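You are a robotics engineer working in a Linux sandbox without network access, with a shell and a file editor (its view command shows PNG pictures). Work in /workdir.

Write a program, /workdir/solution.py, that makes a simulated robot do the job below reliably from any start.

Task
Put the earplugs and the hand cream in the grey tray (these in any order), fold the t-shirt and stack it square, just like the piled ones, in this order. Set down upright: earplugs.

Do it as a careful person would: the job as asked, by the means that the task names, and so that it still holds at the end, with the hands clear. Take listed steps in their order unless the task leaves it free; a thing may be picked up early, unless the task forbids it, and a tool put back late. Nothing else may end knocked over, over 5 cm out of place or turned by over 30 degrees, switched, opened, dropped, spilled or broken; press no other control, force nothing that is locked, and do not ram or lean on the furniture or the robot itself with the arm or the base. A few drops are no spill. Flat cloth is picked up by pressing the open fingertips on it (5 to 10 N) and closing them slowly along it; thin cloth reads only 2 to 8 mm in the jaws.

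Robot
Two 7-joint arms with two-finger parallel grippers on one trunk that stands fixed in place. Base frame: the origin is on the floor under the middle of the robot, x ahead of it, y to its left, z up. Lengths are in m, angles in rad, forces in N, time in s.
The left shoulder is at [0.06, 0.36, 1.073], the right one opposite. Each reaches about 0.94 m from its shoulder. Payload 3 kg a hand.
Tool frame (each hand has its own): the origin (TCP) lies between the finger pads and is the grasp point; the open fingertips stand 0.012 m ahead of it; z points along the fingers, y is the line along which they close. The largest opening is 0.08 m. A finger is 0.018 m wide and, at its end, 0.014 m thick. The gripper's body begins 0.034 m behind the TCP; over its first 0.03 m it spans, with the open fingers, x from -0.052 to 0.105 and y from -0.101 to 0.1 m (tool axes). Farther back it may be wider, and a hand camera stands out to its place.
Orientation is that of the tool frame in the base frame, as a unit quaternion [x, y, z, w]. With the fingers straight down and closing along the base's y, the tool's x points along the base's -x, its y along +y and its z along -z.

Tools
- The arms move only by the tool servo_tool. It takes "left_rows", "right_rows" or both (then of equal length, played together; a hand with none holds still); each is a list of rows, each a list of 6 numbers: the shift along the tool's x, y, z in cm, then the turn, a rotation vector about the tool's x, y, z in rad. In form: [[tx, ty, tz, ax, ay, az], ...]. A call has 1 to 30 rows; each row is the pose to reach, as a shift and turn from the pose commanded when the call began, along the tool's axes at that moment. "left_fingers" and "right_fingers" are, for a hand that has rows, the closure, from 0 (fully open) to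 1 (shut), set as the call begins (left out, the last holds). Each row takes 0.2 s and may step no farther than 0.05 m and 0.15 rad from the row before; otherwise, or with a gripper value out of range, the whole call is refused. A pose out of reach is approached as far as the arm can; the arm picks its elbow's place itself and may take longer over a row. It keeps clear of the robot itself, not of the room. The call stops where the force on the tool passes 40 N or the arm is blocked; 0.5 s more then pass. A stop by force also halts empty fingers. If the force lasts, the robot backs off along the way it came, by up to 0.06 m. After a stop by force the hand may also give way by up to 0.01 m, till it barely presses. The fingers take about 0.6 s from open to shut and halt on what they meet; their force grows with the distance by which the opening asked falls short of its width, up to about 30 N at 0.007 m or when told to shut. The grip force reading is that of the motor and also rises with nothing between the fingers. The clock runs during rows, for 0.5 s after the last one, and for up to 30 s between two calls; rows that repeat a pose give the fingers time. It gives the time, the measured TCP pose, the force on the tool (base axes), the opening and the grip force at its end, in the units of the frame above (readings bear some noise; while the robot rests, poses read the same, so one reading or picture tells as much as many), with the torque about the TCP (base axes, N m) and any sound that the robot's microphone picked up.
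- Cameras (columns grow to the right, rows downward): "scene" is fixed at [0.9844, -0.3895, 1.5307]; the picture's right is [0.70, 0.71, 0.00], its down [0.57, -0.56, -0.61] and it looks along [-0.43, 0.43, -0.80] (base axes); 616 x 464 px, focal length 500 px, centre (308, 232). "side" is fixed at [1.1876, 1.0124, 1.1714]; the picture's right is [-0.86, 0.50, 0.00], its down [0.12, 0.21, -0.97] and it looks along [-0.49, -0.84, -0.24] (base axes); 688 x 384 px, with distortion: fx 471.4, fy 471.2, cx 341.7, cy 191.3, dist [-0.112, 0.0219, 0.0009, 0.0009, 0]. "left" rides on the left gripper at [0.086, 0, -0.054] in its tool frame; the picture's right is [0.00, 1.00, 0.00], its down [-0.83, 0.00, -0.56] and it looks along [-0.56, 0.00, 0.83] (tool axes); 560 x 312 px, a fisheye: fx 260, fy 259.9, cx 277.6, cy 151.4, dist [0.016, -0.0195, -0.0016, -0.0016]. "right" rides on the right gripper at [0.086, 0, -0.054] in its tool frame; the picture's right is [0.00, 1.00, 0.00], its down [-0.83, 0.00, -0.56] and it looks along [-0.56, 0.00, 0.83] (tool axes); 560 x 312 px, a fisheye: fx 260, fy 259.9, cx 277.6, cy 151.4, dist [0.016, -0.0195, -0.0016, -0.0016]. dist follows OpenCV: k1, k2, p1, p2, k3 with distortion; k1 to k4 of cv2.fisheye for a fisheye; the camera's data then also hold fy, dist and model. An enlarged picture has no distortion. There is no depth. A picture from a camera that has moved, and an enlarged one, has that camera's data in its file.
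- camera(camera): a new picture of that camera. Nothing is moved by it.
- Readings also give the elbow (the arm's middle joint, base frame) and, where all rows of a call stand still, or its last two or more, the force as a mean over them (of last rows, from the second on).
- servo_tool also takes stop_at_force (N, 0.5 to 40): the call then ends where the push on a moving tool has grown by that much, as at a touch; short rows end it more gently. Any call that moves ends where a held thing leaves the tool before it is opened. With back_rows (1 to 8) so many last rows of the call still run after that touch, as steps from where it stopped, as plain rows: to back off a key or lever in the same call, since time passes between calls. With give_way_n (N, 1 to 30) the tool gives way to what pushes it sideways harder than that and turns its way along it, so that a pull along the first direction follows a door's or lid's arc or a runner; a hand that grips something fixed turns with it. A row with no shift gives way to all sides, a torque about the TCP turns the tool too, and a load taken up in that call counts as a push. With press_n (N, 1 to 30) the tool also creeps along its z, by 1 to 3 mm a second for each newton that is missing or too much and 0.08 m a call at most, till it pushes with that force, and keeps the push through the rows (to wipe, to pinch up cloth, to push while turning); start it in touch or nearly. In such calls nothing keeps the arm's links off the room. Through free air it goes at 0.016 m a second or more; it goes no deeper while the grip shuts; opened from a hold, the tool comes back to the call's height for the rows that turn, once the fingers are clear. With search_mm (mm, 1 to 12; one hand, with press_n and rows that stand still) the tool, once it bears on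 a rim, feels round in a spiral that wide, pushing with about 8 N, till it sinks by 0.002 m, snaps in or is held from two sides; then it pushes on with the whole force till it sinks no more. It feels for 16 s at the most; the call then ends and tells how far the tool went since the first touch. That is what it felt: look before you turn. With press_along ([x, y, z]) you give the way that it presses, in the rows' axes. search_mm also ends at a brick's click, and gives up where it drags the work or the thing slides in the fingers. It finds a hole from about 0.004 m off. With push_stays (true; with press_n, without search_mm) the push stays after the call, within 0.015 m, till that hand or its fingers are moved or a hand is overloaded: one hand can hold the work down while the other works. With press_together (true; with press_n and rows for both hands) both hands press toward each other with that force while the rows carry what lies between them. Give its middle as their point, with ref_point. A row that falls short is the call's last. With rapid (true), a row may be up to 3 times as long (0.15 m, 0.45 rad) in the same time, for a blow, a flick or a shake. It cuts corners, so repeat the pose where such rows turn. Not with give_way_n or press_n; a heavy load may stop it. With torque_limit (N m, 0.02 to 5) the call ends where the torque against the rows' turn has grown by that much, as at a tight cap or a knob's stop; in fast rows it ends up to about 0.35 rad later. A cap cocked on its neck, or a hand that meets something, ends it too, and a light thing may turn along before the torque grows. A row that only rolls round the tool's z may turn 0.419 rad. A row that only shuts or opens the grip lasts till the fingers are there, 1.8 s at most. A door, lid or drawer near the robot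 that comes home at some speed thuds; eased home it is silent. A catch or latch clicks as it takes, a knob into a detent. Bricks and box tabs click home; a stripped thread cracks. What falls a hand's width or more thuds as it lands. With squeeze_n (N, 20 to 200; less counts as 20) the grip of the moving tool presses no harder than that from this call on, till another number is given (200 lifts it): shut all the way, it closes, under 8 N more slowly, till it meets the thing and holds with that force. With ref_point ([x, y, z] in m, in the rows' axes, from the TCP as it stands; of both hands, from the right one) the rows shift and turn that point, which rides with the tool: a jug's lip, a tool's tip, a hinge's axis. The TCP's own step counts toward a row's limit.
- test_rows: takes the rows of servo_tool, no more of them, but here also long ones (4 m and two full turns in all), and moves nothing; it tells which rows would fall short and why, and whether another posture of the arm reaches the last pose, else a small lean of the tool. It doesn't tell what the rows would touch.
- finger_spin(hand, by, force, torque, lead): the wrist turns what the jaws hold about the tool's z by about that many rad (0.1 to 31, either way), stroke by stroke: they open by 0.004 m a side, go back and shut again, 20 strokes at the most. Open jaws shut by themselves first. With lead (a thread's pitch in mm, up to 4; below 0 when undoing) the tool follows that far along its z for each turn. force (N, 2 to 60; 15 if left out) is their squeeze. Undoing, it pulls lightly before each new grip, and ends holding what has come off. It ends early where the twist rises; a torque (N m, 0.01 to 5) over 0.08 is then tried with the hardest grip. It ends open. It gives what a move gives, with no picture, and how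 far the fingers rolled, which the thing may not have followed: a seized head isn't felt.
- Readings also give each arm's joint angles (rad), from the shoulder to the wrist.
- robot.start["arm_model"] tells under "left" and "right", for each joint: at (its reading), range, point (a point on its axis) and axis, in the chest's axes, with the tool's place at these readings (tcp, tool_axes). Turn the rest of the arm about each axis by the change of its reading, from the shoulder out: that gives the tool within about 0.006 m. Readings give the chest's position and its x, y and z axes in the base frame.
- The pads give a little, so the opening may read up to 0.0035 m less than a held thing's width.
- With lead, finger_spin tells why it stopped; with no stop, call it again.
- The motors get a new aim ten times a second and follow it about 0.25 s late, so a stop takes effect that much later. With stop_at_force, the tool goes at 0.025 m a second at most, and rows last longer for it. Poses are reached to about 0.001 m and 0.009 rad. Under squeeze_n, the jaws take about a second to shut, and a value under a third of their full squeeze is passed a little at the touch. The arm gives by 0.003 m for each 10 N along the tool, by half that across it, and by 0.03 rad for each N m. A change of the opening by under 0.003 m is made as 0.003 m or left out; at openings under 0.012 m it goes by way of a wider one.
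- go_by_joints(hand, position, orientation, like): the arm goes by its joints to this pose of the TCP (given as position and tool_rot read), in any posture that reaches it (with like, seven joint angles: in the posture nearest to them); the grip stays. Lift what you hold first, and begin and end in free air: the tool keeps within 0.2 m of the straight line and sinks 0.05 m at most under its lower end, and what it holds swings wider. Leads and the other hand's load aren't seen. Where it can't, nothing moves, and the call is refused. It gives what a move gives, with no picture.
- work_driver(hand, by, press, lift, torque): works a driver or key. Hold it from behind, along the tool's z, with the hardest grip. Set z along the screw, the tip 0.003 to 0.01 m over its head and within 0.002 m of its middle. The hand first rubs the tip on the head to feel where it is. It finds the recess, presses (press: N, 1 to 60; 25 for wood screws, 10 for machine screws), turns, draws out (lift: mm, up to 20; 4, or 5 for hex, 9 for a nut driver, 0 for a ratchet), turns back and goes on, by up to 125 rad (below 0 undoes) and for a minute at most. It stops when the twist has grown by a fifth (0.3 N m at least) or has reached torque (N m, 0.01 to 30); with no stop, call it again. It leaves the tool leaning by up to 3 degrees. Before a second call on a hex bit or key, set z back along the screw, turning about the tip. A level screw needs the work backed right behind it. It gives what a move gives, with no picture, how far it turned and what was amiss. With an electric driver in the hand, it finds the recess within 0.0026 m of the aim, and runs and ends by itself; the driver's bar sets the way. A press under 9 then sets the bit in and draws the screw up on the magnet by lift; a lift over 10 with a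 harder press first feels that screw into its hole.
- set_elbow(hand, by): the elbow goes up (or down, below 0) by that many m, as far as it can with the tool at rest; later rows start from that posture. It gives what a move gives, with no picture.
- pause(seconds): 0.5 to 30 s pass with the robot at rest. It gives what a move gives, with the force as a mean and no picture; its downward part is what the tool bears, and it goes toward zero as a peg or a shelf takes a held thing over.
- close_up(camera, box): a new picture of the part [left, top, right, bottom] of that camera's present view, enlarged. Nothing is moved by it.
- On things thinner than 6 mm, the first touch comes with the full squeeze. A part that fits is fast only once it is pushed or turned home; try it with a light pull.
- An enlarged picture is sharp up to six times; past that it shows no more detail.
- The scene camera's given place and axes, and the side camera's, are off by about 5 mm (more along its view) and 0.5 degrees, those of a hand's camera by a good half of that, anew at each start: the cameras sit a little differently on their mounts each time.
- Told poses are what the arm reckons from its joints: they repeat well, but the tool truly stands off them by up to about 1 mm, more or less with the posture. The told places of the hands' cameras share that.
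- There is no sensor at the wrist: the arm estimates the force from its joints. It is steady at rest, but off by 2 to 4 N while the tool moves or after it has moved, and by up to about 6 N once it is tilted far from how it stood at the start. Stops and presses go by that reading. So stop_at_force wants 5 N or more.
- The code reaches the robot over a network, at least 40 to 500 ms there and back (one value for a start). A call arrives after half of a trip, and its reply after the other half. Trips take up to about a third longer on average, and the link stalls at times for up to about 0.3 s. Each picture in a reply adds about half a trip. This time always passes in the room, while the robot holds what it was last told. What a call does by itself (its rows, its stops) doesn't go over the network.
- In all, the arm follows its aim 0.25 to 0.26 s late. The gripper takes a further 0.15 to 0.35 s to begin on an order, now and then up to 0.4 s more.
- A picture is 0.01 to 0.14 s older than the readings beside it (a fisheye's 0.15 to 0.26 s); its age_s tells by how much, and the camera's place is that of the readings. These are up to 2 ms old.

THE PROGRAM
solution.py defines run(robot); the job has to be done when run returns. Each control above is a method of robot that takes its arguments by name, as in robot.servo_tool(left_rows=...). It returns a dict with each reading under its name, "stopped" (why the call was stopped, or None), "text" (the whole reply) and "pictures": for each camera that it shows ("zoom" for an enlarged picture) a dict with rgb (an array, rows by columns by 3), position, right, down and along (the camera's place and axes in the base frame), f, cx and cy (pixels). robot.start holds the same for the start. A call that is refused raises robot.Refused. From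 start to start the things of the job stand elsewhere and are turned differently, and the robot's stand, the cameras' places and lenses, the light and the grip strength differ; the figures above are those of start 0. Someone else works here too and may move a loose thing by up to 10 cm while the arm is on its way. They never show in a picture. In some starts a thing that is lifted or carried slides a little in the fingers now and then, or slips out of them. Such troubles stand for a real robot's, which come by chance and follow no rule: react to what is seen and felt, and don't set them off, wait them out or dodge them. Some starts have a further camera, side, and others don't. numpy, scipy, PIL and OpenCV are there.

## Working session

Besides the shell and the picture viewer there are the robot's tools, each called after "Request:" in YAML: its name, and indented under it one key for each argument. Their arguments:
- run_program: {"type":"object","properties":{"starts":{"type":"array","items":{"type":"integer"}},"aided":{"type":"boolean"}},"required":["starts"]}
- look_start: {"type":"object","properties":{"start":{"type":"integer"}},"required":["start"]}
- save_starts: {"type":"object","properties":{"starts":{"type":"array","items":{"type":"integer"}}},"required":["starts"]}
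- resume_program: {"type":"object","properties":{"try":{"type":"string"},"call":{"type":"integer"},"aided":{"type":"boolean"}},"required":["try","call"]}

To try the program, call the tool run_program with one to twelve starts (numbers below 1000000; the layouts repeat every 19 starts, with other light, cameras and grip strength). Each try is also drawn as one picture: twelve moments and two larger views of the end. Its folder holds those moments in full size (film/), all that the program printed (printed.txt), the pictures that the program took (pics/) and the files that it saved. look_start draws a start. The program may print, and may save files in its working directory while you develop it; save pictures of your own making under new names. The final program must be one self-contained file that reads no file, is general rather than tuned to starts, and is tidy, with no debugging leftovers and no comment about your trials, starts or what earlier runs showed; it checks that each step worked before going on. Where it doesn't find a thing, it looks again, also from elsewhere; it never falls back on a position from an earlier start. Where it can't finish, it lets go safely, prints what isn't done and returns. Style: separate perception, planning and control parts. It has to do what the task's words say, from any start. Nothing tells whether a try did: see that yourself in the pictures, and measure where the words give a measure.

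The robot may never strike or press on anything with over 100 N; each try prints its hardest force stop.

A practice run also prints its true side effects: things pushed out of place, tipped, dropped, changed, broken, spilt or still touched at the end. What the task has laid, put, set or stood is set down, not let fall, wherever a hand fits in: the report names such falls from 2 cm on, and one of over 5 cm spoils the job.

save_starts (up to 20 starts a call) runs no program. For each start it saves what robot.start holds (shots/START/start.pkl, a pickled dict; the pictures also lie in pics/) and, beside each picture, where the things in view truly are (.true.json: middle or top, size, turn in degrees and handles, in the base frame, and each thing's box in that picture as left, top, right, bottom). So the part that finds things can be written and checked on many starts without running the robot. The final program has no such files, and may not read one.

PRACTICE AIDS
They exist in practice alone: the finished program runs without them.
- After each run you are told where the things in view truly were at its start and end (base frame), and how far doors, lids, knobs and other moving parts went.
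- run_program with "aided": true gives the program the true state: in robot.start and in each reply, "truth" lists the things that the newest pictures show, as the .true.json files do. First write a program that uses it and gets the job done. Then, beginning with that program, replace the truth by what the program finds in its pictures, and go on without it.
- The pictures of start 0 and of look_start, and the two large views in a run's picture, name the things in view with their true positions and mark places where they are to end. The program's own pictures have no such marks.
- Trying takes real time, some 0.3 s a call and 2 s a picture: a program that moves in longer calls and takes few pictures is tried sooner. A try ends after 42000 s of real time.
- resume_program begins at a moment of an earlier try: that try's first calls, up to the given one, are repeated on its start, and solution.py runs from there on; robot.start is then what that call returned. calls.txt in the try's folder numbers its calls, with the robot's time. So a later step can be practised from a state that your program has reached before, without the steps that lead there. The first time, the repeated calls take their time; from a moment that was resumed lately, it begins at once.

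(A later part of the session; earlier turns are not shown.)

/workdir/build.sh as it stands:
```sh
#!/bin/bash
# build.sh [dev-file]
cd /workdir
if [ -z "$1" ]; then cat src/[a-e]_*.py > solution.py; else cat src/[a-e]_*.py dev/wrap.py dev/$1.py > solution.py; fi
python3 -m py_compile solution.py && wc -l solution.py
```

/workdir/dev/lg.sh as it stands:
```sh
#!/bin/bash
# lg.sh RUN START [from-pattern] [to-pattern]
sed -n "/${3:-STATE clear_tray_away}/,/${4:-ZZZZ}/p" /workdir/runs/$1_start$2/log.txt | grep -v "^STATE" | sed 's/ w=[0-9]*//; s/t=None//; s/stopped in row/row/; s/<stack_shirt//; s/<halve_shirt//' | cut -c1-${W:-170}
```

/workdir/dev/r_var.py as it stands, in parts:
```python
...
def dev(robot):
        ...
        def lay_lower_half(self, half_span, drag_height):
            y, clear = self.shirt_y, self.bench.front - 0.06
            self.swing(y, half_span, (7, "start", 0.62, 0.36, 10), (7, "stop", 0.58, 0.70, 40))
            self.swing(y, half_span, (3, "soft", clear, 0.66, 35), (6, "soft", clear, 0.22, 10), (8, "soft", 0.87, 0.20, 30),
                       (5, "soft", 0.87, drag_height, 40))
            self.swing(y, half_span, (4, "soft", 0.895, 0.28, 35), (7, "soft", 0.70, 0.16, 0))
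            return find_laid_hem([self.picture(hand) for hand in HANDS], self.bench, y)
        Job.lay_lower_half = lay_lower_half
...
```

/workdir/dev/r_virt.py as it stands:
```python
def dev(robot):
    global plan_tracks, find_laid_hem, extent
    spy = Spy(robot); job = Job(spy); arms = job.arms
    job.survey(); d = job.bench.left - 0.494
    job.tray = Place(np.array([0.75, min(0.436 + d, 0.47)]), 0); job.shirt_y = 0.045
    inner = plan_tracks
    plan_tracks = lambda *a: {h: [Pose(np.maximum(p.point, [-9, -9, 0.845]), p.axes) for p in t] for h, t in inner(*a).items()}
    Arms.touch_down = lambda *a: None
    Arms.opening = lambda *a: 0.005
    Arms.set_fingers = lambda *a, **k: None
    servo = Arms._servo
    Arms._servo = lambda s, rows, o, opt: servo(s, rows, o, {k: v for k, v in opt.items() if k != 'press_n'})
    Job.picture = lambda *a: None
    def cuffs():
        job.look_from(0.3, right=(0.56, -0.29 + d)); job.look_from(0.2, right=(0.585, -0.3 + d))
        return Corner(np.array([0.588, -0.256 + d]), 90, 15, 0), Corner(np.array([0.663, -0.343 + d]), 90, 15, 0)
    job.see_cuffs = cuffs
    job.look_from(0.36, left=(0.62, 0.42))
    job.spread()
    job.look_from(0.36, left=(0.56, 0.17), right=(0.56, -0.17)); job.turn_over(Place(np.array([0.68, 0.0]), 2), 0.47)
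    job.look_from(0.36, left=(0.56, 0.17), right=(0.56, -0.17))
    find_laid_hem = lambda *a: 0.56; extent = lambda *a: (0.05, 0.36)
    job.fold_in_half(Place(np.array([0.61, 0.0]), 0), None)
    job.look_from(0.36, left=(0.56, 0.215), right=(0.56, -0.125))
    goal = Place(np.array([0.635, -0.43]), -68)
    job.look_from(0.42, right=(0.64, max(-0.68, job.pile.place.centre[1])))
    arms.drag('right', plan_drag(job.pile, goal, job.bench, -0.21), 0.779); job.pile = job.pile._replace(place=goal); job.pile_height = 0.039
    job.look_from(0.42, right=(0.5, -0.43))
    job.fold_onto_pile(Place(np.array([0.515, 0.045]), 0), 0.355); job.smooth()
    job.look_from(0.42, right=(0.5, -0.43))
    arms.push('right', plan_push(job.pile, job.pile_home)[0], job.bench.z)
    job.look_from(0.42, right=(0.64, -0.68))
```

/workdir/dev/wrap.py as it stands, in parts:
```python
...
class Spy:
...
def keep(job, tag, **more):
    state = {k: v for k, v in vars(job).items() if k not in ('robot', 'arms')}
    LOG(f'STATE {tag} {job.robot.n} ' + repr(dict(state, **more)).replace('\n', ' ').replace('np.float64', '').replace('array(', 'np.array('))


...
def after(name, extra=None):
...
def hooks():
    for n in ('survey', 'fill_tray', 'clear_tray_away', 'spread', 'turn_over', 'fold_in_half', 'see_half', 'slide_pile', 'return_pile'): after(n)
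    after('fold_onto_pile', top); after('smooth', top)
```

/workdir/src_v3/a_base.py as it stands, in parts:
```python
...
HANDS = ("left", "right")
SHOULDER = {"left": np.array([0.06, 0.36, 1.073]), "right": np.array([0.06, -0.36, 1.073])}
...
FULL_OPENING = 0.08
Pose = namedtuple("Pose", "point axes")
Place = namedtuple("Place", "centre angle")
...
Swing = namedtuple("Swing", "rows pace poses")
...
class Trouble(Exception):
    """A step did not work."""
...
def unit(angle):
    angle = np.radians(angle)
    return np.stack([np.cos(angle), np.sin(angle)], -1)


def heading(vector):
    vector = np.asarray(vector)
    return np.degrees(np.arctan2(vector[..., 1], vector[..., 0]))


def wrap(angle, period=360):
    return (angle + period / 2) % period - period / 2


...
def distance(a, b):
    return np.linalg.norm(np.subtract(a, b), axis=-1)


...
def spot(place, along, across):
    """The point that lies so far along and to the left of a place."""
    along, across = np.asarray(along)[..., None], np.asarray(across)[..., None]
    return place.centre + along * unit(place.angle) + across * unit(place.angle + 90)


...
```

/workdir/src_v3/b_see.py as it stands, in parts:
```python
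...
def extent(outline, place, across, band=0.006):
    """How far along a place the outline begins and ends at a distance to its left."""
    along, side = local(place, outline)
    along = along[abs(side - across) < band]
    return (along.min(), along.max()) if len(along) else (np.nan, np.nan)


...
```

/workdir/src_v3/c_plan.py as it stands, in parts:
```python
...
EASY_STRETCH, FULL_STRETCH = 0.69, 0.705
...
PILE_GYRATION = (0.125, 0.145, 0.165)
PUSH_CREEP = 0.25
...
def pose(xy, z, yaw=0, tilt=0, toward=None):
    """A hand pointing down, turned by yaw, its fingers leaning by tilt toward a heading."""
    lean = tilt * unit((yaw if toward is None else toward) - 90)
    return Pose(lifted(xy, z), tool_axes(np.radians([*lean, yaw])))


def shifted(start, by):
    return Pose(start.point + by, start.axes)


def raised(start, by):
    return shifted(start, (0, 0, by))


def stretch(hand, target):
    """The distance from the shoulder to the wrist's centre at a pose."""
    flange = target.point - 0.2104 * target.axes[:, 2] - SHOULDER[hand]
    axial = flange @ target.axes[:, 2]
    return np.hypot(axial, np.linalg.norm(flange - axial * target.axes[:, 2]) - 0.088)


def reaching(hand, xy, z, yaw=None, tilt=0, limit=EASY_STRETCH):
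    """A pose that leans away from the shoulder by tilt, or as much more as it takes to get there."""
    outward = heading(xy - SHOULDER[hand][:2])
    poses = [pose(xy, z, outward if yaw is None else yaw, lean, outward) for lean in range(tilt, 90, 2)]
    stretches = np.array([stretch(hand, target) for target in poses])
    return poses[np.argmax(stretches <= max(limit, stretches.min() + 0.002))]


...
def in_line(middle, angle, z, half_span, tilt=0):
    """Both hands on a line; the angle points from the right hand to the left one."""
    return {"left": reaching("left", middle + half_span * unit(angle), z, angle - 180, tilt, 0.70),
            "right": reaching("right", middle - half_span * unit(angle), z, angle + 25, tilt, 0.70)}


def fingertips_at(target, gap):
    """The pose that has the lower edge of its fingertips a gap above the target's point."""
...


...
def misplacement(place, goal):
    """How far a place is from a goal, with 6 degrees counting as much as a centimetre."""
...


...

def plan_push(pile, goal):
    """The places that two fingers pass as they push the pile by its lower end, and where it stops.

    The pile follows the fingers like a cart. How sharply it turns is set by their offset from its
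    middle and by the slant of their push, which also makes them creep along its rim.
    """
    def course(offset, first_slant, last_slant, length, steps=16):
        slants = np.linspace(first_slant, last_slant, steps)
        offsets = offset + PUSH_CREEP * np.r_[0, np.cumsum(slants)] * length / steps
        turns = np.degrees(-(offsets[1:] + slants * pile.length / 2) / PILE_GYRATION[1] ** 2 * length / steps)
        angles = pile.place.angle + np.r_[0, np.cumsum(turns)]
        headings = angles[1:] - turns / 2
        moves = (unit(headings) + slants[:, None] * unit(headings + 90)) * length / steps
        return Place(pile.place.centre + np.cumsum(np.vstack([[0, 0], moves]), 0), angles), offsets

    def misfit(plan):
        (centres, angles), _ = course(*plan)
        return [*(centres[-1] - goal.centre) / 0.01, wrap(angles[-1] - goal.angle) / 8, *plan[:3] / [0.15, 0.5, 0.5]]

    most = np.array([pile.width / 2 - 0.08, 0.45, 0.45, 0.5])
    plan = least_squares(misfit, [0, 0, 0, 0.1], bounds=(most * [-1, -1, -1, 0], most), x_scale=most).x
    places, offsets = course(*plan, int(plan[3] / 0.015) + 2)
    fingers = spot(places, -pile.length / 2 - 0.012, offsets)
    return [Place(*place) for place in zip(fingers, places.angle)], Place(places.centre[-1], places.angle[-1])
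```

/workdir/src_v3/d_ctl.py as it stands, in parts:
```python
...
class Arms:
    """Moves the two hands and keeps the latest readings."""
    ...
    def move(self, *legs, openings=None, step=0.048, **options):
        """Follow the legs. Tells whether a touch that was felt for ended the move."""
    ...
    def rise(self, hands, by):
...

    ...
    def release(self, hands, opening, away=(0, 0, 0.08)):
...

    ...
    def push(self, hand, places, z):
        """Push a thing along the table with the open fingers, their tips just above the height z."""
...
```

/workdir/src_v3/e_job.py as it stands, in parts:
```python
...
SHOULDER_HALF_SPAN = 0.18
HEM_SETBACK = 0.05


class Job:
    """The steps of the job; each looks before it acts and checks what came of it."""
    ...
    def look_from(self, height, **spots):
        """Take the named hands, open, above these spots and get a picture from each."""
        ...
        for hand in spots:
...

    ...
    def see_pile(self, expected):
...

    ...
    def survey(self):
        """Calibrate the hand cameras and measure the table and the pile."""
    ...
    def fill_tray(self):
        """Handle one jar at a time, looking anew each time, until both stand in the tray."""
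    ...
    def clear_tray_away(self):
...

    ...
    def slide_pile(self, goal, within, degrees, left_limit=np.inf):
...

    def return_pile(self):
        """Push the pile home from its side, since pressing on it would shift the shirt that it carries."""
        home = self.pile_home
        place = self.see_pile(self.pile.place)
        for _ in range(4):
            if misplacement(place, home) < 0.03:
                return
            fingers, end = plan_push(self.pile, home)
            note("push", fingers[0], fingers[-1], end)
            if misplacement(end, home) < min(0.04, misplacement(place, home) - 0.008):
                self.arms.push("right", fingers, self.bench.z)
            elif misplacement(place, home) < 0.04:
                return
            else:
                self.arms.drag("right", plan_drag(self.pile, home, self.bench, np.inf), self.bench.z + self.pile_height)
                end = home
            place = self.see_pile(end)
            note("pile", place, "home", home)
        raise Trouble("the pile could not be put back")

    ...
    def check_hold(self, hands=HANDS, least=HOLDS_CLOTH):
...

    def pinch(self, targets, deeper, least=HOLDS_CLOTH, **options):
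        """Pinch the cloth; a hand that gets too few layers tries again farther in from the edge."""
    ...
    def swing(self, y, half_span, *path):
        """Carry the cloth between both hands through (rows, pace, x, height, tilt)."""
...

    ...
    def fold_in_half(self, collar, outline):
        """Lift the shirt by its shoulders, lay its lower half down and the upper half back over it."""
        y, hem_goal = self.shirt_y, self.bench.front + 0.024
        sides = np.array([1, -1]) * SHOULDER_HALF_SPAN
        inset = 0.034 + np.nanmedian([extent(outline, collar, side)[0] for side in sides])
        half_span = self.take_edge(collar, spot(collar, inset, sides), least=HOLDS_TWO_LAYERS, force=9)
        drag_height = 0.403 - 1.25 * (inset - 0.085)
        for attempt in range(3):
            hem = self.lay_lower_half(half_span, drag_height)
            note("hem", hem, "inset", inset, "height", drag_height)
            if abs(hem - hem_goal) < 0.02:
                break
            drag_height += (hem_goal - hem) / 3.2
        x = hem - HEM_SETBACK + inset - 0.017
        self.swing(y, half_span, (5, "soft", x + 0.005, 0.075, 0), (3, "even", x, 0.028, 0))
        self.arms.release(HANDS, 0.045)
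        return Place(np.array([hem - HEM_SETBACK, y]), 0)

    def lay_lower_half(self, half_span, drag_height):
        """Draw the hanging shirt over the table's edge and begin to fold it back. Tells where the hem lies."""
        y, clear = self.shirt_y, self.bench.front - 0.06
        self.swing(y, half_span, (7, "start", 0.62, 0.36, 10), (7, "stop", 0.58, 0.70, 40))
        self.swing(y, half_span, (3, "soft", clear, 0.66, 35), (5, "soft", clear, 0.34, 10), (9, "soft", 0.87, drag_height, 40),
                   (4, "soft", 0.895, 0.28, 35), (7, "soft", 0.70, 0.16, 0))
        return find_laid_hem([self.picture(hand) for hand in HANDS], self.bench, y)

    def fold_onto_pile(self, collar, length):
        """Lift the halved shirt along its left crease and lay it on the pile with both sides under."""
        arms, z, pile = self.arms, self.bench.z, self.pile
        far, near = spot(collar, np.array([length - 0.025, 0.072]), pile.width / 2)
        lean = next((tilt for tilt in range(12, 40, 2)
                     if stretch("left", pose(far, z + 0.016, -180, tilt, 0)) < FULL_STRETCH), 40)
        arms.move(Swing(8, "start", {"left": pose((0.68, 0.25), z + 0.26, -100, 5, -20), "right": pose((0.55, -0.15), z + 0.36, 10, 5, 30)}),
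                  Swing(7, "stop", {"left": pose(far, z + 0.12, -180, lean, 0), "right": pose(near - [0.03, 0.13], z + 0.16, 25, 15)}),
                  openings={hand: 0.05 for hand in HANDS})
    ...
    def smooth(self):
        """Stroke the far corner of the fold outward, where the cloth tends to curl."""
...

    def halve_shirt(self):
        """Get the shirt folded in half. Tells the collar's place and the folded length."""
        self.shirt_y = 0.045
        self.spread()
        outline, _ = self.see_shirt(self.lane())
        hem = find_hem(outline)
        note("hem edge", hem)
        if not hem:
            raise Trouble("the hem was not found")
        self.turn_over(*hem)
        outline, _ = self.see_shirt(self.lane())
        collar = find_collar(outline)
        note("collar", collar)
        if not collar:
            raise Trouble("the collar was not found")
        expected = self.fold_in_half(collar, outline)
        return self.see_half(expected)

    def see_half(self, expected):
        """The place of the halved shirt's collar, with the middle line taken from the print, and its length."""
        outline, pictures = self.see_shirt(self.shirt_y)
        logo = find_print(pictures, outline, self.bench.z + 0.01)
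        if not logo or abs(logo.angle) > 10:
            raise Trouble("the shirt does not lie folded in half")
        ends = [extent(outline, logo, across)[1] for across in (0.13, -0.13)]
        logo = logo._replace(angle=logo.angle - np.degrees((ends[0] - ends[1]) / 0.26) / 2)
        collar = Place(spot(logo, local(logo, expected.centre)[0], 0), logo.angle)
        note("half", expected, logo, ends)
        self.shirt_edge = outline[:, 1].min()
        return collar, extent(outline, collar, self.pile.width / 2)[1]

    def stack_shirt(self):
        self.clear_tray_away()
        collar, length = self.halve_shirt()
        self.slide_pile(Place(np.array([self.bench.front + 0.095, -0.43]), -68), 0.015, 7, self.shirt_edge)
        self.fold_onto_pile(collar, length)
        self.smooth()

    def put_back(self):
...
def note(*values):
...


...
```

```bash
cd /workdir && cat > dev/r_x.py <<'EOF'
def dev(robot):
    spy = Spy(robot); job = Job(spy); arms = job.arms; z = 0.74
    def rows(hand, poses):
        base = arms.pose(hand)
        return [[*(100 * (p.point - base.point) @ base.axes).tolist(), *Rotation.from_matrix(base.axes.T @ p.axes).as_rotvec().tolist()] for p in poses]
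    job.look_from(0.36, left=(0.56, 0.215), right=(0.56, -0.125))
    for fx in (0.855, 0.885):
        far = np.array([fx, 0.165]); near = np.array([fx - 0.235, 0.194])
        lean = next((t for t in range(12, 40, 2) if stretch("left", pose(far, z + 0.016, -180, t, 0)) < FULL_STRETCH), 40)
        for yaw, tilt in [(25, 15), (25, 25), (25, 35), (10, 30), (40, 25), (0, 38)]:
            try:
                arms.move(Swing(8, "start", {"left": pose((0.68, 0.25), z + 0.26, -100, 5, -20), "right": pose((0.55, -0.15), z + 0.36, 10, 5, 30)}),
                  Swing(7, "stop", {"left": pose(far, z + 0.12, -180, lean, 0), "right": pose(near - [0.03, 0.13], z + 0.16, yaw, tilt)}), openings={h: 0.05 for h in HANDS})
                L, R = fingertips_at(pose(far, z, -180, lean, 0), 0.004), fingertips_at(pose(near, z, yaw, tilt), 0.004)
                lp = [raised(L, g) for g in (0.08, 0.05, 0.02, 0, 0, 0, 0, 0, 0, 0, 0)]
                rp = [shifted(R, (-0.015, -0.065, 0.09)), raised(R, 0.05), raised(R, 0.02), R, raised(R, 0.015), raised(R, 0.03), raised(R, 0.05), R, shifted(R, (0.01, 0.01, 0)), shifted(R, (0.02, 0.02, 0)), shifted(R, (0.035, 0.035, 0))]
                rep = robot.test_rows(left_rows=rows('left', lp), right_rows=rows('right', rp))
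                note(fx, lean, yaw, tilt, rep['text'][:420].replace('\n', ' '))
            except Exception as e:
                note(fx, lean, yaw, tilt, 'EXC', str(e)[:200])
            arms.move({"left": pose((0.68, 0.25), z + 0.26, -100, 5, -20), "right": pose((0.55, -0.15), z + 0.36, 10, 5, 30)})
            job.look_from(0.36, left=(0.56, 0.215), right=(0.56, -0.125)) if False else None
EOF
./build.sh r_x
```

```text
1349 solution.py
```

Request:
run_program:
  starts: [3]
  aided: true

```text
start 3: the program ran to its end; ended at 79 s after 39 calls; force stops 0; side effects: none; picture: runs/040_start3/film.png
truly, at the start (base frame, m): earplugs middle [0.603, -0.047, 0.763], turned -114.0 degrees; grey tray top [0.799, 0.187, 0.744], turned -117.0 degrees; hand cream middle [0.71, 0.01, 0.755], turned 18.0 degrees; work t-shirt middle [0.79, -0.291, 0.757], its own corners (two of the hem, then the upper outer ends) [[0.758, -0.438, 0.742], [0.78, -0.432, 0.741], [0.596, -0.231, 0.741], [0.687, -0.324, 0.746]], the middle of its top edge [0.854, -0.038, 0.746], 32% lying open; grey tray middle [0.799, 0.187, 0.752], turned -117.0 degrees
truly, at the end (base frame, m): earplugs middle [0.603, -0.047, 0.763], turned -114.0 degrees; grey tray top [0.799, 0.187, 0.744], turned -117.0 degrees; hand cream middle [0.71, 0.01, 0.755], turned 18.0 degrees; work t-shirt middle [0.79, -0.291, 0.757], its own corners (two of the hem, then the upper outer ends) [[0.758, -0.438, 0.742], [0.78, -0.432, 0.741], [0.596, -0.231, 0.741], [0.687, -0.324, 0.746]], the middle of its top edge [0.854, -0.038, 0.746], 32% lying open; grey tray middle [0.799, 0.187, 0.752], turned -117.0 degrees
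```

```bash
cd /workdir && grep "#" runs/040_start3/log.txt | cut -c1-460; tail -3 runs/040_start3/log.txt | cut -c1-250
```

```text
   # 0.855 12 25 15 left hand would fall short: row 3 (row 3: the arm would meet the other arm; short by 0.021 m and 0.0 rad; another posture of the arm reaches the last pose) right hand would fall short: row 2 (row 2: the arm would meet the other arm; short by 0.039 m and 0.0 rad; another posture of the arm reaches the last pose)
   # 0.855 12 25 25 right hand would fall short: row 5, 6, 7, 9, 10, 11 (row 5: the arm would meet the other arm; short by 0.011 m and 0.0 rad; another posture of the arm reaches the last pose)
   # 0.855 12 25 35 every row is in reach
   # 0.855 12 10 30 right hand would fall short: row 7, 11 (row 7: the arm would meet the other arm; short by 0.015 m and 0.0 rad; another posture of the arm reaches the last pose)
   # 0.855 12 40 25 right hand would fall short: row 5, 6, 7, 9, 10, 11 (row 5: the arm would meet the other arm; short by 0.008 m and 0.0 rad; another posture of the arm reaches the last pose)
   # 0.855 12 0 38 every row is in reach
   # 0.885 24 25 15 left hand would fall short: row 2 (row 2: the arm would meet the other arm; short by 0.023 m and 0.0 rad; another posture of the arm reaches the last pose) right hand would fall short: row 1, 11 (row 1: the arm would meet the other arm; short by 0.041 m and 0.0 rad; no clear posture reaches the last pose from here)
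   # 0.885 24 25 25 left hand would fall short: row 2 (row 2: the arm would meet the other arm; short by 0.023 m and 0.0 rad; another posture of the arm reaches the last pose) right hand would fall short: row 2 (row 2: the arm would meet the other arm; short by 0.06 m and 0.0 rad; another posture of the arm reaches the last pose)
   # 0.885 24 25 35 right hand would fall short: row 5, 6, 7, 9, 10, 11 (row 5: the arm would meet the other arm; short by 0.012 m and 0.0 rad; another posture of the arm reaches the last pose)
   # 0.885 24 10 30 right hand would fall short: row 2 (row 2: the arm would meet the other arm; short by 0.05 m and 0.0 rad; another posture of the arm reaches the last pose)
   # 0.885 24 40 25 right hand would fall short: row 2 (row 2: the arm would meet the other arm; short by 0.05 m and 0.0 rad; no clear posture reaches the last pose from here)
   # 0.885 24 0 38 right hand would fall short: row 5, 6, 7, 11 (row 5: the arm would meet the other arm; short by 0.007 m and 0.0 rad; another posture of the arm reaches the last pose)
[26] dev<<module><_run_code 15 t=75.9 w=81498 | l 0.885,0.164,0.860 F-0,0,-1 o49.9 g0 q0.1,1.1,0.2,1.1,-0.4,0.6,-2.7 | r 0.621,0.064,0.900 F-0,0,1 o49.9 g0 q0.4,0.6,0.3,1.8,-1.3,0.5,1.7
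   # 0.885 24 0 38 right hand would fall short: row 5, 6, 7, 11 (row 5: the arm would meet the other arm; short by 0.007 m and 0.0 rad; another posture of the arm reaches the last pose)
[27] dev<<module><_run_code 11 t=78.7 w=81500 | l 0.680,0.251,1.000 F0,-1,-1 o49.9 g0 q0.1,0.3,0.1,1.9,-0.0,0.9,-1.6 | r 0.550,-0.151,1.099 F1,-0,-1 o49.9 g0 q-0.1,-0.1,0.5,2.2,0.1,1.0,0.2
```

```bash
cd /workdir && python3 - <<'EOF'
import re
p='src/e_job.py'; s=open(p).read()
def rep(a,b,cnt=1):
    global s
    assert s.count(a)>=1,a
    s=s.replace(a,b,cnt)
def between(a,b,new):
    global s
    i=s.index(a); j=s.index(b,i); s=s[:i]+new+s[j:]
rep("HEM_SETBACK = 0.05\n","HEM_SETBACK = 0.04\nNEAR_DEPTH, NEAR_OPENING = 0.045, 0.05\n")
between("    def return_pile(self):","    # Shirt",'''    def return_pile(self):
        """Push the pile home by its rim, since pressing on it would shift the shirt that it carries."""
        home, bare = self.pile_home, self.pile
        if misplacement(self.see_pile(bare.place), bare.place) < 0.05:
            self.pile = bare
        for _ in range(5):
            miss = misplacement(self.pile.place, home)
            fingers, end = min((plan_push(self.pile, home, way) for way in (0, -90)), key=lambda plan: misplacement(plan[1], home))
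            note("push", self.pile.place, fingers[0], fingers[-1], end, "home", home)
            if miss < 0.02 or misplacement(end, home) > miss - 0.008:
                break
            self.arms.push("right", fingers, self.bench.z)
            self.see_pile(end)
        if misplacement(self.pile.place, home) > 0.045:
            raise Trouble("the pile could not be put back")

''')
rep("y, hem_goal = self.shirt_y, self.bench.front + 0.024","y, hem_goal = self.shirt_y, self.bench.front + 0.04")
rep("drag_height = 0.403 - 1.25 * (inset - 0.085)","drag_height = 0.394 - 1.25 * (inset - 0.085)")
rep("""            if abs(hem - hem_goal) < 0.02:
                break
            drag_height += (hem_goal - hem) / 3.2
""","""            if -0.035 < hem - hem_goal < 0.016:
                break
            drag_height += np.clip((hem_goal - hem) / 1.6, -0.02, 0.008)
""")
rep("""        self.swing(y, half_span, (3, "soft", clear, 0.66, 35), (5, "soft", clear, 0.34, 10), (9, "soft", 0.87, drag_height, 40),
                   (4, "soft", 0.895, 0.28, 35), (7, "soft", 0.70, 0.16, 0))
""","""        self.swing(y, half_span, (3, "soft", clear, 0.66, 35), (6, "soft", clear, 0.22, 10), (8, "soft", 0.87, 0.20, 30),
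                   (5, "soft", 0.87, drag_height, 40))
        self.swing(y, half_span, (4, "soft", 0.895, 0.28, 35), (7, "soft", 0.70, 0.16, 0))
""")
between("    def fold_onto_pile(self","    def halve_shirt",'''    def take_crease(self, collar, length):
        """Pinch the halved shirt at both ends of its left crease, one hand at a time as the arms come close."""
        arms, z, crease = self.arms, self.bench.z, self.pile.width / 2
        near, far = spot(collar, HEM_SETBACK + NEAR_DEPTH, crease + 0.014), spot(collar, length - 0.025, crease + 0.002)
        lean = next((tilt for tilt in range(12, 40, 2)
                     if stretch("left", pose(far, z + 0.016, -180, tilt, 0)) < FULL_STRETCH), 40)
        arms.move({"left": pose((0.66, 0.5), z + 0.3, -100), "right": pose(near - [0.03, 0.1], z + 0.14, 0, 6)})
        self.pinch({"right": pose(near, z, 0, 6)}, {"right": unit(collar.angle)},
                   least=0.0036, opening=NEAR_OPENING, thickness=0.008, force=9)
        arms.move({"left": pose(far + [-0.03, 0.1], z + 0.14, -180, lean, 0), "right": pose(near, z + 0.045, 0, 28, 70)})
        self.pinch({"left": pose(far, z, -180, lean, 0)}, {"left": -unit(collar.angle)},
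                   least=0.0036, opening=0.05, thickness=0.008, force=9)
        return near, far

    def fold_onto_pile(self, collar, length):
        """Lift the halved shirt along its left crease and lay it on the pile with both sides under."""
        arms, z, pile = self.arms, self.bench.z, self.pile
        near, far = self.take_crease(collar, length)
        half_span, angle = distance(near, far) / 2 + 0.003, pile.place.angle + 180
        first = in_line((far + near) / 2 - [0, 0.02], heading(far - near), z + 0.12, half_span, 12)
        first["right"] = pose(first["right"].point[:2], z + 0.12, 0, 30, 60)
        arms.move(Swing(5, "soft", first),
                  Swing(8, "start", in_line(np.array([0.70, 0.06]), 30, z + 0.36, half_span, 20)),
                  Swing(9, "stop", in_line(np.array([0.62, -0.12]), 85, z + 0.64, half_span, 35)))
        self.check_hold()
        middle = half_span + 0.02 - length / 2

        def over_pile(inward, height, tilt):
            return in_line(spot(pile.place, middle, inward - pile.width / 2), angle, z + self.pile_height + height, half_span, tilt)

        arms.move(Swing(9, "soft", over_pile(0.02, 0.56, 30)), Swing(4, "even", over_pile(0.02, 0.56, 30)))
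        arms.move(Swing(12, "soft", over_pile(0.277, 0.268, 20)))
        arms.move(Swing(12, "soft", over_pile(0.018, 0.04, 0)))
        self.check_hold()
        arms.release(HANDS, 0.04, np.append(0.02 * unit(angle + 30), 0.08))
        self.pile_height += 0.022
        arms.move(Swing(9, "soft", {"left": pose((0.5, 0.2), z + 0.36), "right": pose((0.52, pile.place.centre[1]), z + 0.41)}),
                  openings={hand: FULL_OPENING for hand in HANDS})

''')
between("        ends = [extent(outline, logo, across)[1]","        self.shirt_edge",'''        collar = expected._replace(angle=np.clip(heading(logo.centre - expected.centre), -6, 6))
        note("half", expected, logo, collar.angle, [extent(outline, collar, across)[1] for across in (0.13, -0.13)])
''')
rep("        self.smooth()\n","")
open(p,'w').write(s)

p='src/c_plan.py'; s=open(p).read()
rep('"right": reaching("right", middle - half_span * unit(angle), z, angle + 25, tilt, 0.70)}','"right": reaching("right", middle - half_span * unit(angle), z, angle, tilt, 0.70)}')
between("def plan_push(pile, goal):","ZZZ" if False else "    return [Place(*place) for place in zip(fingers",'''def plan_push(pile, goal, way):
    """The places that two fingers pass as they push the pile by its rim, and where it stops.

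    The way is the push's angle to the pile: 0 from its lower end, -90 from its left side. The pile
    follows like a cart. How sharply it turns is set by the fingers' offset from its middle and by
    the slant of their push, which also makes them creep along the rim.
    """
    depth, breadth = (pile.width, pile.length) if way else (pile.length, pile.width)

    def course(offset, first_slant, last_slant, length, steps=16):
        slants = np.linspace(first_slant, last_slant, steps)
        offsets = offset + PUSH_CREEP * np.r_[0, np.cumsum(slants)] * length / steps
        turns = np.degrees(-(offsets[1:] + slants * depth / 2) / PILE_GYRATION[1] ** 2 * length / steps)
        angles = pile.place.angle + way + np.r_[0, np.cumsum(turns)]
        headings = angles[1:] - turns / 2
        moves = (unit(headings) + slants[:, None] * unit(headings + 90)) * length / steps
        places = Place(pile.place.centre + np.cumsum(np.vstack([[0, 0], moves]), 0), angles)
        return Place(spot(places, -depth / 2 - 0.012, offsets), angles), Place(places.centre[-1], angles[-1] - way)

    def misfit(plan):
        fingers, end = course(*plan)
        overreach = max(distance(fingers.centre, SHOULDER["right"][:2]).max() - 0.78, 0)
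        return [*(end.centre - goal.centre) / 0.01, wrap(end.angle - goal.angle) / 8, overreach / 0.002,
                *plan[:3] / [0.15, 0.5, 0.5]]

    most = np.array([breadth / 2 - 0.08, 0.4, 0.4, 0.5])
    plan = least_squares(misfit, [0, 0, 0, 0.1], bounds=(most * [-1, -1, -1, 0], most), x_scale=most).x
    fingers, end = course(*plan, int(plan[3] / 0.015) + 2)
''')
rep("    return [Place(*place) for place in zip(fingers, places.angle)], Place(places.centre[-1], places.angle[-1])","    return [Place(*place) for place in zip(*fingers)], end")
open(p,'w').write(s)

p='dev/wrap.py'; s=open(p).read()
rep("after('fold_onto_pile', top); after('smooth', top)","after('take_crease'); after('fold_onto_pile', top)")
open(p,'w').write(s)
p='dev/r_virt.py'; s=open(p).read()
between("    def cuffs():","    goal = Place","""    job.look_from(0.36, left=(0.56, 0.215), right=(0.56, -0.125))
    s = int(__import__('os').getcwd().split('start')[-1]); cx = (0.555, 0.48, 0.53)[s % 3]
    global NEAR_DEPTH; NEAR_DEPTH = 0.06
""")
between("    job.fold_onto_pile(","ZZZZ" if False else "    job.look_from(0.42, right=(0.64, -0.68))","""    job.fold_onto_pile(Place(np.array([cx, 0.045]), -3), 0.35)
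    job.see_pile(job.pile.place); job.pile_height -= 0.022
    job.slide_pile(goal, 0.015, 7); job.return_pile()
""")
s=s.replace("    Job.picture = lambda *a: None\n","").replace("    global plan_tracks, find_laid_hem, extent\n","    global plan_tracks\n")
open(p,'w').write(s)
EOF
cat dev/r_virt.py
```

```text
def dev(robot):
    global plan_tracks
    spy = Spy(robot); job = Job(spy); arms = job.arms
    job.survey(); d = job.bench.left - 0.494
    job.tray = Place(np.array([0.75, min(0.436 + d, 0.47)]), 0); job.shirt_y = 0.045
    inner = plan_tracks
    plan_tracks = lambda *a: {h: [Pose(np.maximum(p.point, [-9, -9, 0.845]), p.axes) for p in t] for h, t in inner(*a).items()}
    Arms.touch_down = lambda *a: None
    Arms.opening = lambda *a: 0.005
    Arms.set_fingers = lambda *a, **k: None
    servo = Arms._servo
    Arms._servo = lambda s, rows, o, opt: servo(s, rows, o, {k: v for k, v in opt.items() if k != 'press_n'})
    job.look_from(0.36, left=(0.56, 0.215), right=(0.56, -0.125))
    s = int(__import__('os').getcwd().split('start')[-1]); cx = (0.555, 0.48, 0.53)[s % 3]
    global NEAR_DEPTH; NEAR_DEPTH = 0.06
    goal = Place(np.array([0.635, -0.43]), -68)
    job.look_from(0.42, right=(0.64, max(-0.68, job.pile.place.centre[1])))
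    arms.drag('right', plan_drag(job.pile, goal, job.bench, -0.21), 0.779); job.pile = job.pile._replace(place=goal); job.pile_height = 0.039
    job.look_from(0.42, right=(0.5, -0.43))
    job.fold_onto_pile(Place(np.array([cx, 0.045]), -3), 0.35)
    job.see_pile(job.pile.place); job.pile_height -= 0.022
    job.slide_pile(goal, 0.015, 7); job.return_pile()
    job.look_from(0.42, right=(0.64, -0.68))
```

```bash
cd /workdir && cat > dev/r_virt.py <<'EOF'
def dev(robot):
    global plan_tracks, NEAR_DEPTH
    spy = Spy(robot); job = Job(spy); arms = job.arms
    s = int(__import__('os').getcwd().split('start')[-1]); cx = (0.555, 0.48, 0.53)[s % 3]
    job.survey(); keep(job, 'survey'); job.fill_tray(); job.clear_tray_away(); keep(job, 'clear_tray_away'); job.shirt_y = 0.045
    inner, opening = plan_tracks, Arms.opening
    plan_tracks = lambda *a: {h: [Pose(np.maximum(p.point, [-9, -9, 0.835 if p.point[1] < 0 else 0]), p.axes) for p in t] for h, t in inner(*a).items()}
    Arms.opening = lambda *a: 0.005
    job.look_from(0.36, left=(0.56, 0.215), right=(0.56, -0.125))
    NEAR_DEPTH = 0.06
    real = job.pile
    job.pile = job.pile._replace(place=Place(np.array([0.635, -0.43]), -68)); job.pile_height = 0.039
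    job.look_from(0.42, right=(0.5, -0.43))
    try: job.fold_onto_pile(Place(np.array([cx, 0.045]), -3), 0.35)
    except Trouble as e: note('FAILED', e); arms.rise(HANDS, 0.1)
    plan_tracks, Arms.opening = inner, opening
    job.pile, job.pile_height = real, 0.039
    home = job.pile_home
    job.slide_pile(Place(np.array([0.65, home.centre[1] - 0.06]), -55), 0.03, 10)
    job.pile_home = Place(home.centre + [0, -0.2], home.angle)
    job.return_pile()
EOF
./build.sh r_virt
```

```text
1348 solution.py
```

Request:
run_program:
  starts: [3,10,14]
  aided: true

```text
start 3: the program ran to its end; ended at 99 s after 67 calls; force stops 0; side effects: none; picture: runs/041_start3/film.png
truly, at the start (base frame, m): earplugs middle [0.603, -0.047, 0.763], turned -114.0 degrees; grey tray top [0.799, 0.187, 0.744], turned -117.0 degrees; hand cream middle [0.71, 0.01, 0.755], turned 18.0 degrees; work t-shirt middle [0.79, -0.291, 0.757], its own corners (two of the hem, then the upper outer ends) [[0.758, -0.438, 0.742], [0.78, -0.432, 0.741], [0.596, -0.231, 0.741], [0.687, -0.324, 0.746]], the middle of its top edge [0.854, -0.038, 0.746], 32% lying open; grey tray middle [0.799, 0.187, 0.752], turned -117.0 degrees
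truly, at the end (base frame, m): earplugs middle [0.801, 0.427, 0.767], turned -86.0 degrees; grey tray top [0.762, 0.433, 0.744], turned -90.0 degrees; hand cream middle [0.741, 0.429, 0.759], turned -12.0 degrees; work t-shirt middle [0.79, -0.291, 0.757], its own corners (two of the hem, then the upper outer ends) [[0.758, -0.438, 0.742], [0.78, -0.432, 0.741], [0.596, -0.231, 0.741], [0.687, -0.324, 0.746]], the middle of its top edge [0.854, -0.038, 0.746], 32% lying open; grey tray middle [0.762, 0.433, 0.752], turned -90.0 degrees
<run_path>.Trouble: the right hand did not get where it should

start 10: the program ran to its end; ended at 131 s after 84 calls; force stops 0; side effects: none; picture: runs/041_start10/film.png
truly, at the start (base frame, m): earplugs middle [0.613, 0.059, 0.763], turned 1.0 degrees; grey tray top [0.754, 0.183, 0.744], turned -96.0 degrees; hand cream middle [0.765, 0.05, 0.755], turned 58.0 degrees; work t-shirt middle [0.79, -0.291, 0.757], its own corners (two of the hem, then the upper outer ends) [[0.758, -0.438, 0.742], [0.78, -0.432, 0.741], [0.596, -0.231, 0.741], [0.687, -0.324, 0.746]], the middle of its top edge [0.854, -0.038, 0.746], 32% lying open; grey tray middle [0.754, 0.183, 0.752], turned -96.0 degrees
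truly, at the end (base frame, m): earplugs middle [0.784, 0.429, 0.767], turned 0.0 degrees; grey tray top [0.749, 0.433, 0.744], turned -90.0 degrees; hand cream middle [0.729, 0.432, 0.759], turned 55.0 degrees; work t-shirt middle [0.79, -0.291, 0.757], its own corners (two of the hem, then the upper outer ends) [[0.758, -0.438, 0.742], [0.78, -0.432, 0.741], [0.596, -0.231, 0.741], [0.687, -0.324, 0.746]], the middle of its top edge [0.854, -0.038, 0.746], 32% lying open; folded work t-shirt middle [0.802, -0.712, 0.769], turned -98.0 degrees; folded work t-shirt middle [0.805, -0.723, 0.749], turned -100.0 degrees
Looking for the earplugs again: it is no longer where it was
<run_path>.Trouble: the right hand did not get where it should

start 14: the program ran to its end; ended at 172 s after 96 calls; force stops 0; side effects: tee pile was pushed out of place; picture: runs/041_start14/film.png
truly, at the start (base frame, m): earplugs middle [0.6, 0.01, 0.763], turned 109.0 degrees; grey tray top [0.784, 0.215, 0.744], turned -112.0 degrees; hand cream middle [0.687, 0.074, 0.755], turned -47.0 degrees; work t-shirt middle [0.79, -0.291, 0.757], its own corners (two of the hem, then the upper outer ends) [[0.758, -0.438, 0.742], [0.78, -0.432, 0.741], [0.596, -0.231, 0.741], [0.687, -0.324, 0.746]], the middle of its top edge [0.854, -0.038, 0.746], 32% lying open; grey tray middle [0.784, 0.215, 0.752], turned -112.0 degrees
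truly, at the end (base frame, m): earplugs middle [0.8, 0.417, 0.767], turned 121.0 degrees; grey tray top [0.759, 0.434, 0.744], turned -90.0 degrees; hand cream middle [0.741, 0.434, 0.759], turned -34.0 degrees; work t-shirt middle [0.79, -0.291, 0.757], its own corners (two of the hem, then the upper outer ends) [[0.758, -0.438, 0.742], [0.78, -0.432, 0.741], [0.596, -0.231, 0.741], [0.687, -0.324, 0.746]], the middle of its top edge [0.854, -0.038, 0.746], 32% lying open; grey tray middle [0.759, 0.434, 0.752], turned -90.0 degrees
```

```bash
cd /workdir && for s in 3 10 14; do echo == $s; W=230 dev/lg.sh 041 $s | grep -v "T hem\|,0.749 \|touch_down\|search<\|drag<\|rise<" | sed 's/np.float64//g; s/Place(centre=array//g; s/\(\.[0-9]\{3\}\)[0-9]*/\1/g; s/ F[-0-9,]*//g; s/ o[0-9.]* g[0-9]*//g; s/<dev.*module>//' | cut -c1-200; done
```

```text
== 3
[53] dev<<module><_run_code 10 t=76.8 | l 0.560,0.215,1.100 q0.0,-0.1,0.3,2.1,0.0,1.1,0.3 | r 0.560,-0.127,1.100 q0.2,-0.0,0.2,2.0,0.0,1.1,0.4
[54] dev<<module><_run_code left 
[55] dev<<module><_run_code right 
[56] dev<<module><_run_code 7 t=79.7 | r 0.500,-0.427,1.160 q-0.0,-0.4,-0.1,2.2,-0.0,1.3,-0.1
[57] dev<<module><_run_code right 
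[58] take_crease<fold_onto_pile<dev 13 t=83.7 | l 0.660,0.499,1.042 q-0.2,0.2,0.0,1.8,-0.0,1.1,-2.0 | r 0.633,0.085,0.881 q0.5,0.7,0.2,1.5,-0.3,0.8,0.8
[59] pinch<pinch<take_crease 6 t=85.7 | r 0.661,0.188,0.761 q0.7,1.4,0.2,0.5,-0.3,1.1,0.8
[63] set_fingers<pinch<pinch 1 t=90.2 | r 0.662,0.186,0.752 q0.7,1.5,0.1,0.5,-0.2,1.1,0.8
[64] take_crease<fold_onto_pile<dev 11 t=93.8 | l 0.858,0.265,0.881 q-0.0,0.9,0.2,1.4,-0.4,0.5,-2.8 | r 0.661,0.189,0.780 q0.4,1.2,0.4,1.3,-0.2,0.4,0.7
[65] pinch<pinch<take_crease 6 t=96.0 | l 0.875,0.190,0.830 q-0.3,1.3,0.9,1.1,-1.2,0.8,-2.4
   #AILED the left hand did not get where it should
Traceback (most recent call last):
<run_path>.Trouble: the right hand did not get where it should

== 10
[61] dev<<module><_run_code 10 t=83.5 | l 0.559,0.215,1.101 q-0.0,-0.1,0.3,2.1,0.0,1.1,0.2 | r 0.561,-0.127,1.101 q0.2,-0.0,0.2,2.0,0.0,1.1,0.4
[62] dev<<module><_run_code left 
[63] dev<<module><_run_code right 
[64] dev<<module><_run_code 7 t=86.5 | r 0.501,-0.428,1.161 q-0.0,-0.4,-0.1,2.2,-0.0,1.3,-0.1
[65] dev<<module><_run_code right 
[66] take_crease<fold_onto_pile<dev 13 t=90.8 | l 0.660,0.499,1.040 q-0.3,0.2,0.0,1.8,-0.0,1.1,-2.0 | r 0.556,0.087,0.880 q0.5,0.6,0.3,1.8,-0.3,0.7,1.0
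[67] pinch<pinch<take_crease 6 t=93.4 | r 0.587,0.188,0.761 q0.7,1.1,0.2,1.2,-0.3,0.8,1.0
[69] set_fingers<pinch<pinch 1 t=96.2 | r 0.588,0.188,0.754 q0.7,1.1,0.2,1.2,-0.3,0.8,1.0
[70] take_crease<fold_onto_pile<dev 11 t=98.9 | l 0.781,0.265,0.880 q-0.1,0.7,0.3,1.6,-0.4,0.6,-2.8 | r 0.587,0.188,0.782 q0.4,1.0,0.4,1.6,-0.3,0.2,0.8
[71] pinch<pinch<take_crease 6 t=102.2 | l 0.809,0.165,0.762 q-0.2,1.2,0.6,1.2,-0.9,0.8,-2.4
[74] set_fingers<pinch<pinch 1 t=106.0 | l 0.812,0.166,0.753 q-0.2,1.3,0.8,1.2,-1.1,0.8,-2.4
[75] fold_onto_pile 22 t=111.1 | l 0.632,-0.005,1.377 q-0.5,0.3,1.3,1.4,-0.3,1.1,-0.9 | r 0.612,-0.238,1.377 q-0.1,-0.3,0.3,1.8,0.1,1.0,-1.3
[76] fold_onto_pile 13 t=114.3 | l 0.470,-0.329,1.339 q0.5,0.7,0.9,0.9,-0.7,1.1,0.1 | r 0.558,-0.544,1.339 q-0.2,-0.4,-0.1,1.9,-0.1,1.0,-2.3
[77] fold_onto_pile 12 t=117.3 | l 0.712,-0.232,1.049 q0.4,1.0,0.7,0.9,-0.8,0.8,-0.2 | r 0.795,-0.447,1.046 q-0.1,0.4,0.0,1.6,-0.0,0.7,-2.1
[78] fold_onto_pile 12 t=120.3 | l 0.468,-0.330,0.835 q0.7,1.2,0.7,1.0,-0.7,1.1,0.1 | r 0.555,-0.543,0.836 q-0.3,0.3,-0.0,2.3,0.0,0.5,-2.3
[79] set_fingers<release<fold_onto_pile 1 t=121.7 | l 0.468,-0.330,0.835 q0.7,1.2,0.7,1.0,-0.7,1.1,0.1 | r 0.555,-0.543,0.836 q-0.3,0.3,-0.0,2.3,0.0,0.5,-2.3
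[80] release<fold_onto_pile<dev 2 t=122.8 | l 0.453,-0.318,0.915 q0.6,1.0,0.8,1.1,-0.7,1.1,0.2 | r 0.540,-0.530,0.916 q-0.3,0.1,-0.0,2.4,0.0,0.7,-2.3
[81] fold_onto_pile 9 t=125.2 | l 0.500,0.199,1.102 q-0.5,-0.4,0.8,2.3,0.3,1.2,0.1 | r 0.520,-0.430,1.151 q-0.3,-0.3,0.1,2.2,0.0,1.3,-0.2
      T folded work t-shirt 0.802,-0.712,0.769 -98.0
Traceback (most recent call last):
<run_path>.Trouble: the right hand did not get where it should

== 14
[53] dev<<module><_run_code 10 t=92.0 | l 0.560,0.214,1.101 q0.0,-0.1,0.2,2.1,0.0,1.1,0.3 | r 0.559,-0.124,1.100 q0.2,-0.0,0.2,2.0,-0.0,1.1,0.4
[54] dev<<module><_run_code left 
[55] dev<<module><_run_code right 
[56] dev<<module><_run_code 7 t=95.3 | r 0.500,-0.432,1.159 q-0.0,-0.4,-0.1,2.2,-0.0,1.3,-0.1
[57] dev<<module><_run_code right 
[58] take_crease<fold_onto_pile<dev 13 t=100.1 | l 0.659,0.501,1.039 q-0.2,0.2,-0.0,1.9,0.0,1.1,-2.0 | r 0.610,0.087,0.879 q0.5,0.7,0.2,1.6,-0.3,0.8,0.9
[59] pinch<pinch<take_crease 6 t=102.9 | r 0.635,0.190,0.761 q0.7,1.2,0.2,0.9,-0.3,0.9,0.9
[62] set_fingers<pinch<pinch 1 t=107.4 | r 0.637,0.190,0.753 q0.7,1.3,0.2,0.9,-0.3,0.9,0.9
[63] take_crease<fold_onto_pile<dev 11 t=110.5 | l 0.832,0.265,0.881 q-0.0,0.8,0.2,1.4,-0.3,0.7,-2.9 | r 0.637,0.188,0.780 q0.4,1.1,0.4,1.4,-0.2,0.3,0.7
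[64] pinch<pinch<take_crease 6 t=113.0 | l 0.860,0.164,0.800 q-0.1,1.3,0.8,0.9,-1.0,0.9,-2.5
   #AILED the left hand did not get where it should
      T folded work t-shirt 0.808,-0.730,0.769 -86.0
      T folded work t-shirt 0.691,-0.750,0.769 -123.0
      T folded work t-shirt 0.660,-0.799,0.769 -133.0
      T folded work t-shirt 0.678,-0.803,0.769 -139.0
      T folded work t-shirt 0.678,-0.803,0.769 -139.0
   # push ([ 0.658, -0.794]), angle=(-49.769)) ([ 0.532, -0.668]), angle=(-49.769)) ([ 0.601, -0.922]), angle=(-12.396
[91] push<return_pile<dev 10 t=161.3 | r 0.507,-0.636,0.756 q-0.6,0.5,0.0,2.3,-0.2,0.2,0.4
[92] push<return_pile<dev 17 t=165.6 | r 0.600,-0.922,0.756 q-1.0,1.2,0.2,1.0,-0.2,0.9,-0.5
[93] push<return_pile<dev 4 t=167.2 | r 0.566,-0.913,0.861 q-1.0,0.9,0.3,1.4,-0.2,0.9,-0.5
   # push ([ 0.783, -0.926]), angle=(-12.349)) ([ 0.731, -0.765]), angle=(-102.349)) ([ 0.719, -0.781]), angle=(-99.174
```

```bash
cd /workdir && cat > dev/r_x.py <<'EOF'
import re as _re
def dev(robot):
    spy = Spy(robot); job = Job(spy); arms = job.arms; z = 0.74
    def rows(hand, poses):
        base = arms.pose(hand)
        return [[*(100 * (p.point - base.point) @ base.axes).tolist(), *Rotation.from_matrix(base.axes.T @ p.axes).as_rotvec().tolist()] for p in poses]
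    job.look_from(0.36, left=(0.56, 0.215), right=(0.56, -0.125))
    for fx in (0.85, 0.875):
        far = np.array([fx, 0.165]); near = np.array([fx - 0.243, 0.19])
        def least(h, yaw, toward, t0=0): return next((t for t in range(t0, 44, 2) if stretch("left", pose(far, z + 0.016 + h, yaw, t, toward)) < FULL_STRETCH), 44)
        arms.move({"left": pose(far, z + 0.12, -180, 16, 0), "right": pose(near - [0.03, 0.16], z + 0.14, 25, 20)}, openings={h: 0.05 for h in HANDS})
        for h, yaw, toward, t0 in [(0, -180, 0, 0), (0, -205, -25, 0), (0, -205, -25, 24), (0.04, -180, 0, 0), (0.07, -180, 0, 0), (0.04, -180, -60, 30), (0.04, -180, -75, 40), (0.06, -180, -60, 30)]:
            lean = least(h, yaw, toward, t0); L = pose(far, z + 0.016 + h, yaw, lean, toward); out = []
            for ryaw, tilt in [(0, 10), (0, 20), (25, 10), (25, 20), (25, 28), (45, 10), (45, 20)]:
                R = fingertips_at(pose(near, z, ryaw, tilt), 0.004)
                rp = [arms.pose('right'), shifted(R, (-0.03, -0.12, 0.06)), shifted(R, (-0.015, -0.06, 0.035)), shifted(R, (-0.005, -0.02, 0.025)), R] + [shifted(R, (0.01 * k, 0, 0.005 * k)) for k in range(1, 7)]
                try:
                    text = robot.test_rows(left_rows=rows('left', [raised(L, 0.02)] + [L] * (len(rp) - 1)), right_rows=rows('right', rp))['text']
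                    bad = [(m[0][0], int(m[1])) for m in _re.findall(r'(left|right) hand would fall short: row (\d+)', text)]
                    out.append(f"{ryaw}/{tilt}:" + (','.join(f'{a}{b - 6}' for a, b in bad) or '6+') + ('' if 'other arm' in text or not bad else '!'))
                except Exception as e: out.append('EXC' + str(e)[:60])
            note(fx, 'left', h, yaw, toward, lean, ' '.join(out))
EOF
./build.sh r_x
```

```text
1349 solution.py
```

Request:
run_program:
  starts: [3]
  aided: true

```text
start 3: the program ran to its end; ended at 13 s after 117 calls; force stops 0; side effects: none; picture: runs/042_start3/film.png
truly, at the start (base frame, m): earplugs middle [0.603, -0.047, 0.763], turned -114.0 degrees; grey tray top [0.799, 0.187, 0.744], turned -117.0 degrees; hand cream middle [0.71, 0.01, 0.755], turned 18.0 degrees; work t-shirt middle [0.79, -0.291, 0.757], its own corners (two of the hem, then the upper outer ends) [[0.758, -0.438, 0.742], [0.78, -0.432, 0.741], [0.596, -0.231, 0.741], [0.687, -0.324, 0.746]], the middle of its top edge [0.854, -0.038, 0.746], 32% lying open; grey tray middle [0.799, 0.187, 0.752], turned -117.0 degrees
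truly, at the end (base frame, m): earplugs middle [0.603, -0.047, 0.763], turned -114.0 degrees; grey tray top [0.799, 0.187, 0.744], turned -117.0 degrees; hand cream middle [0.71, 0.01, 0.755], turned 18.0 degrees; work t-shirt middle [0.79, -0.291, 0.757], its own corners (two of the hem, then the upper outer ends) [[0.758, -0.438, 0.742], [0.78, -0.432, 0.741], [0.596, -0.231, 0.741], [0.687, -0.324, 0.746]], the middle of its top edge [0.854, -0.038, 0.746], 32% lying open; grey tray middle [0.799, 0.187, 0.752], turned -117.0 degrees
```

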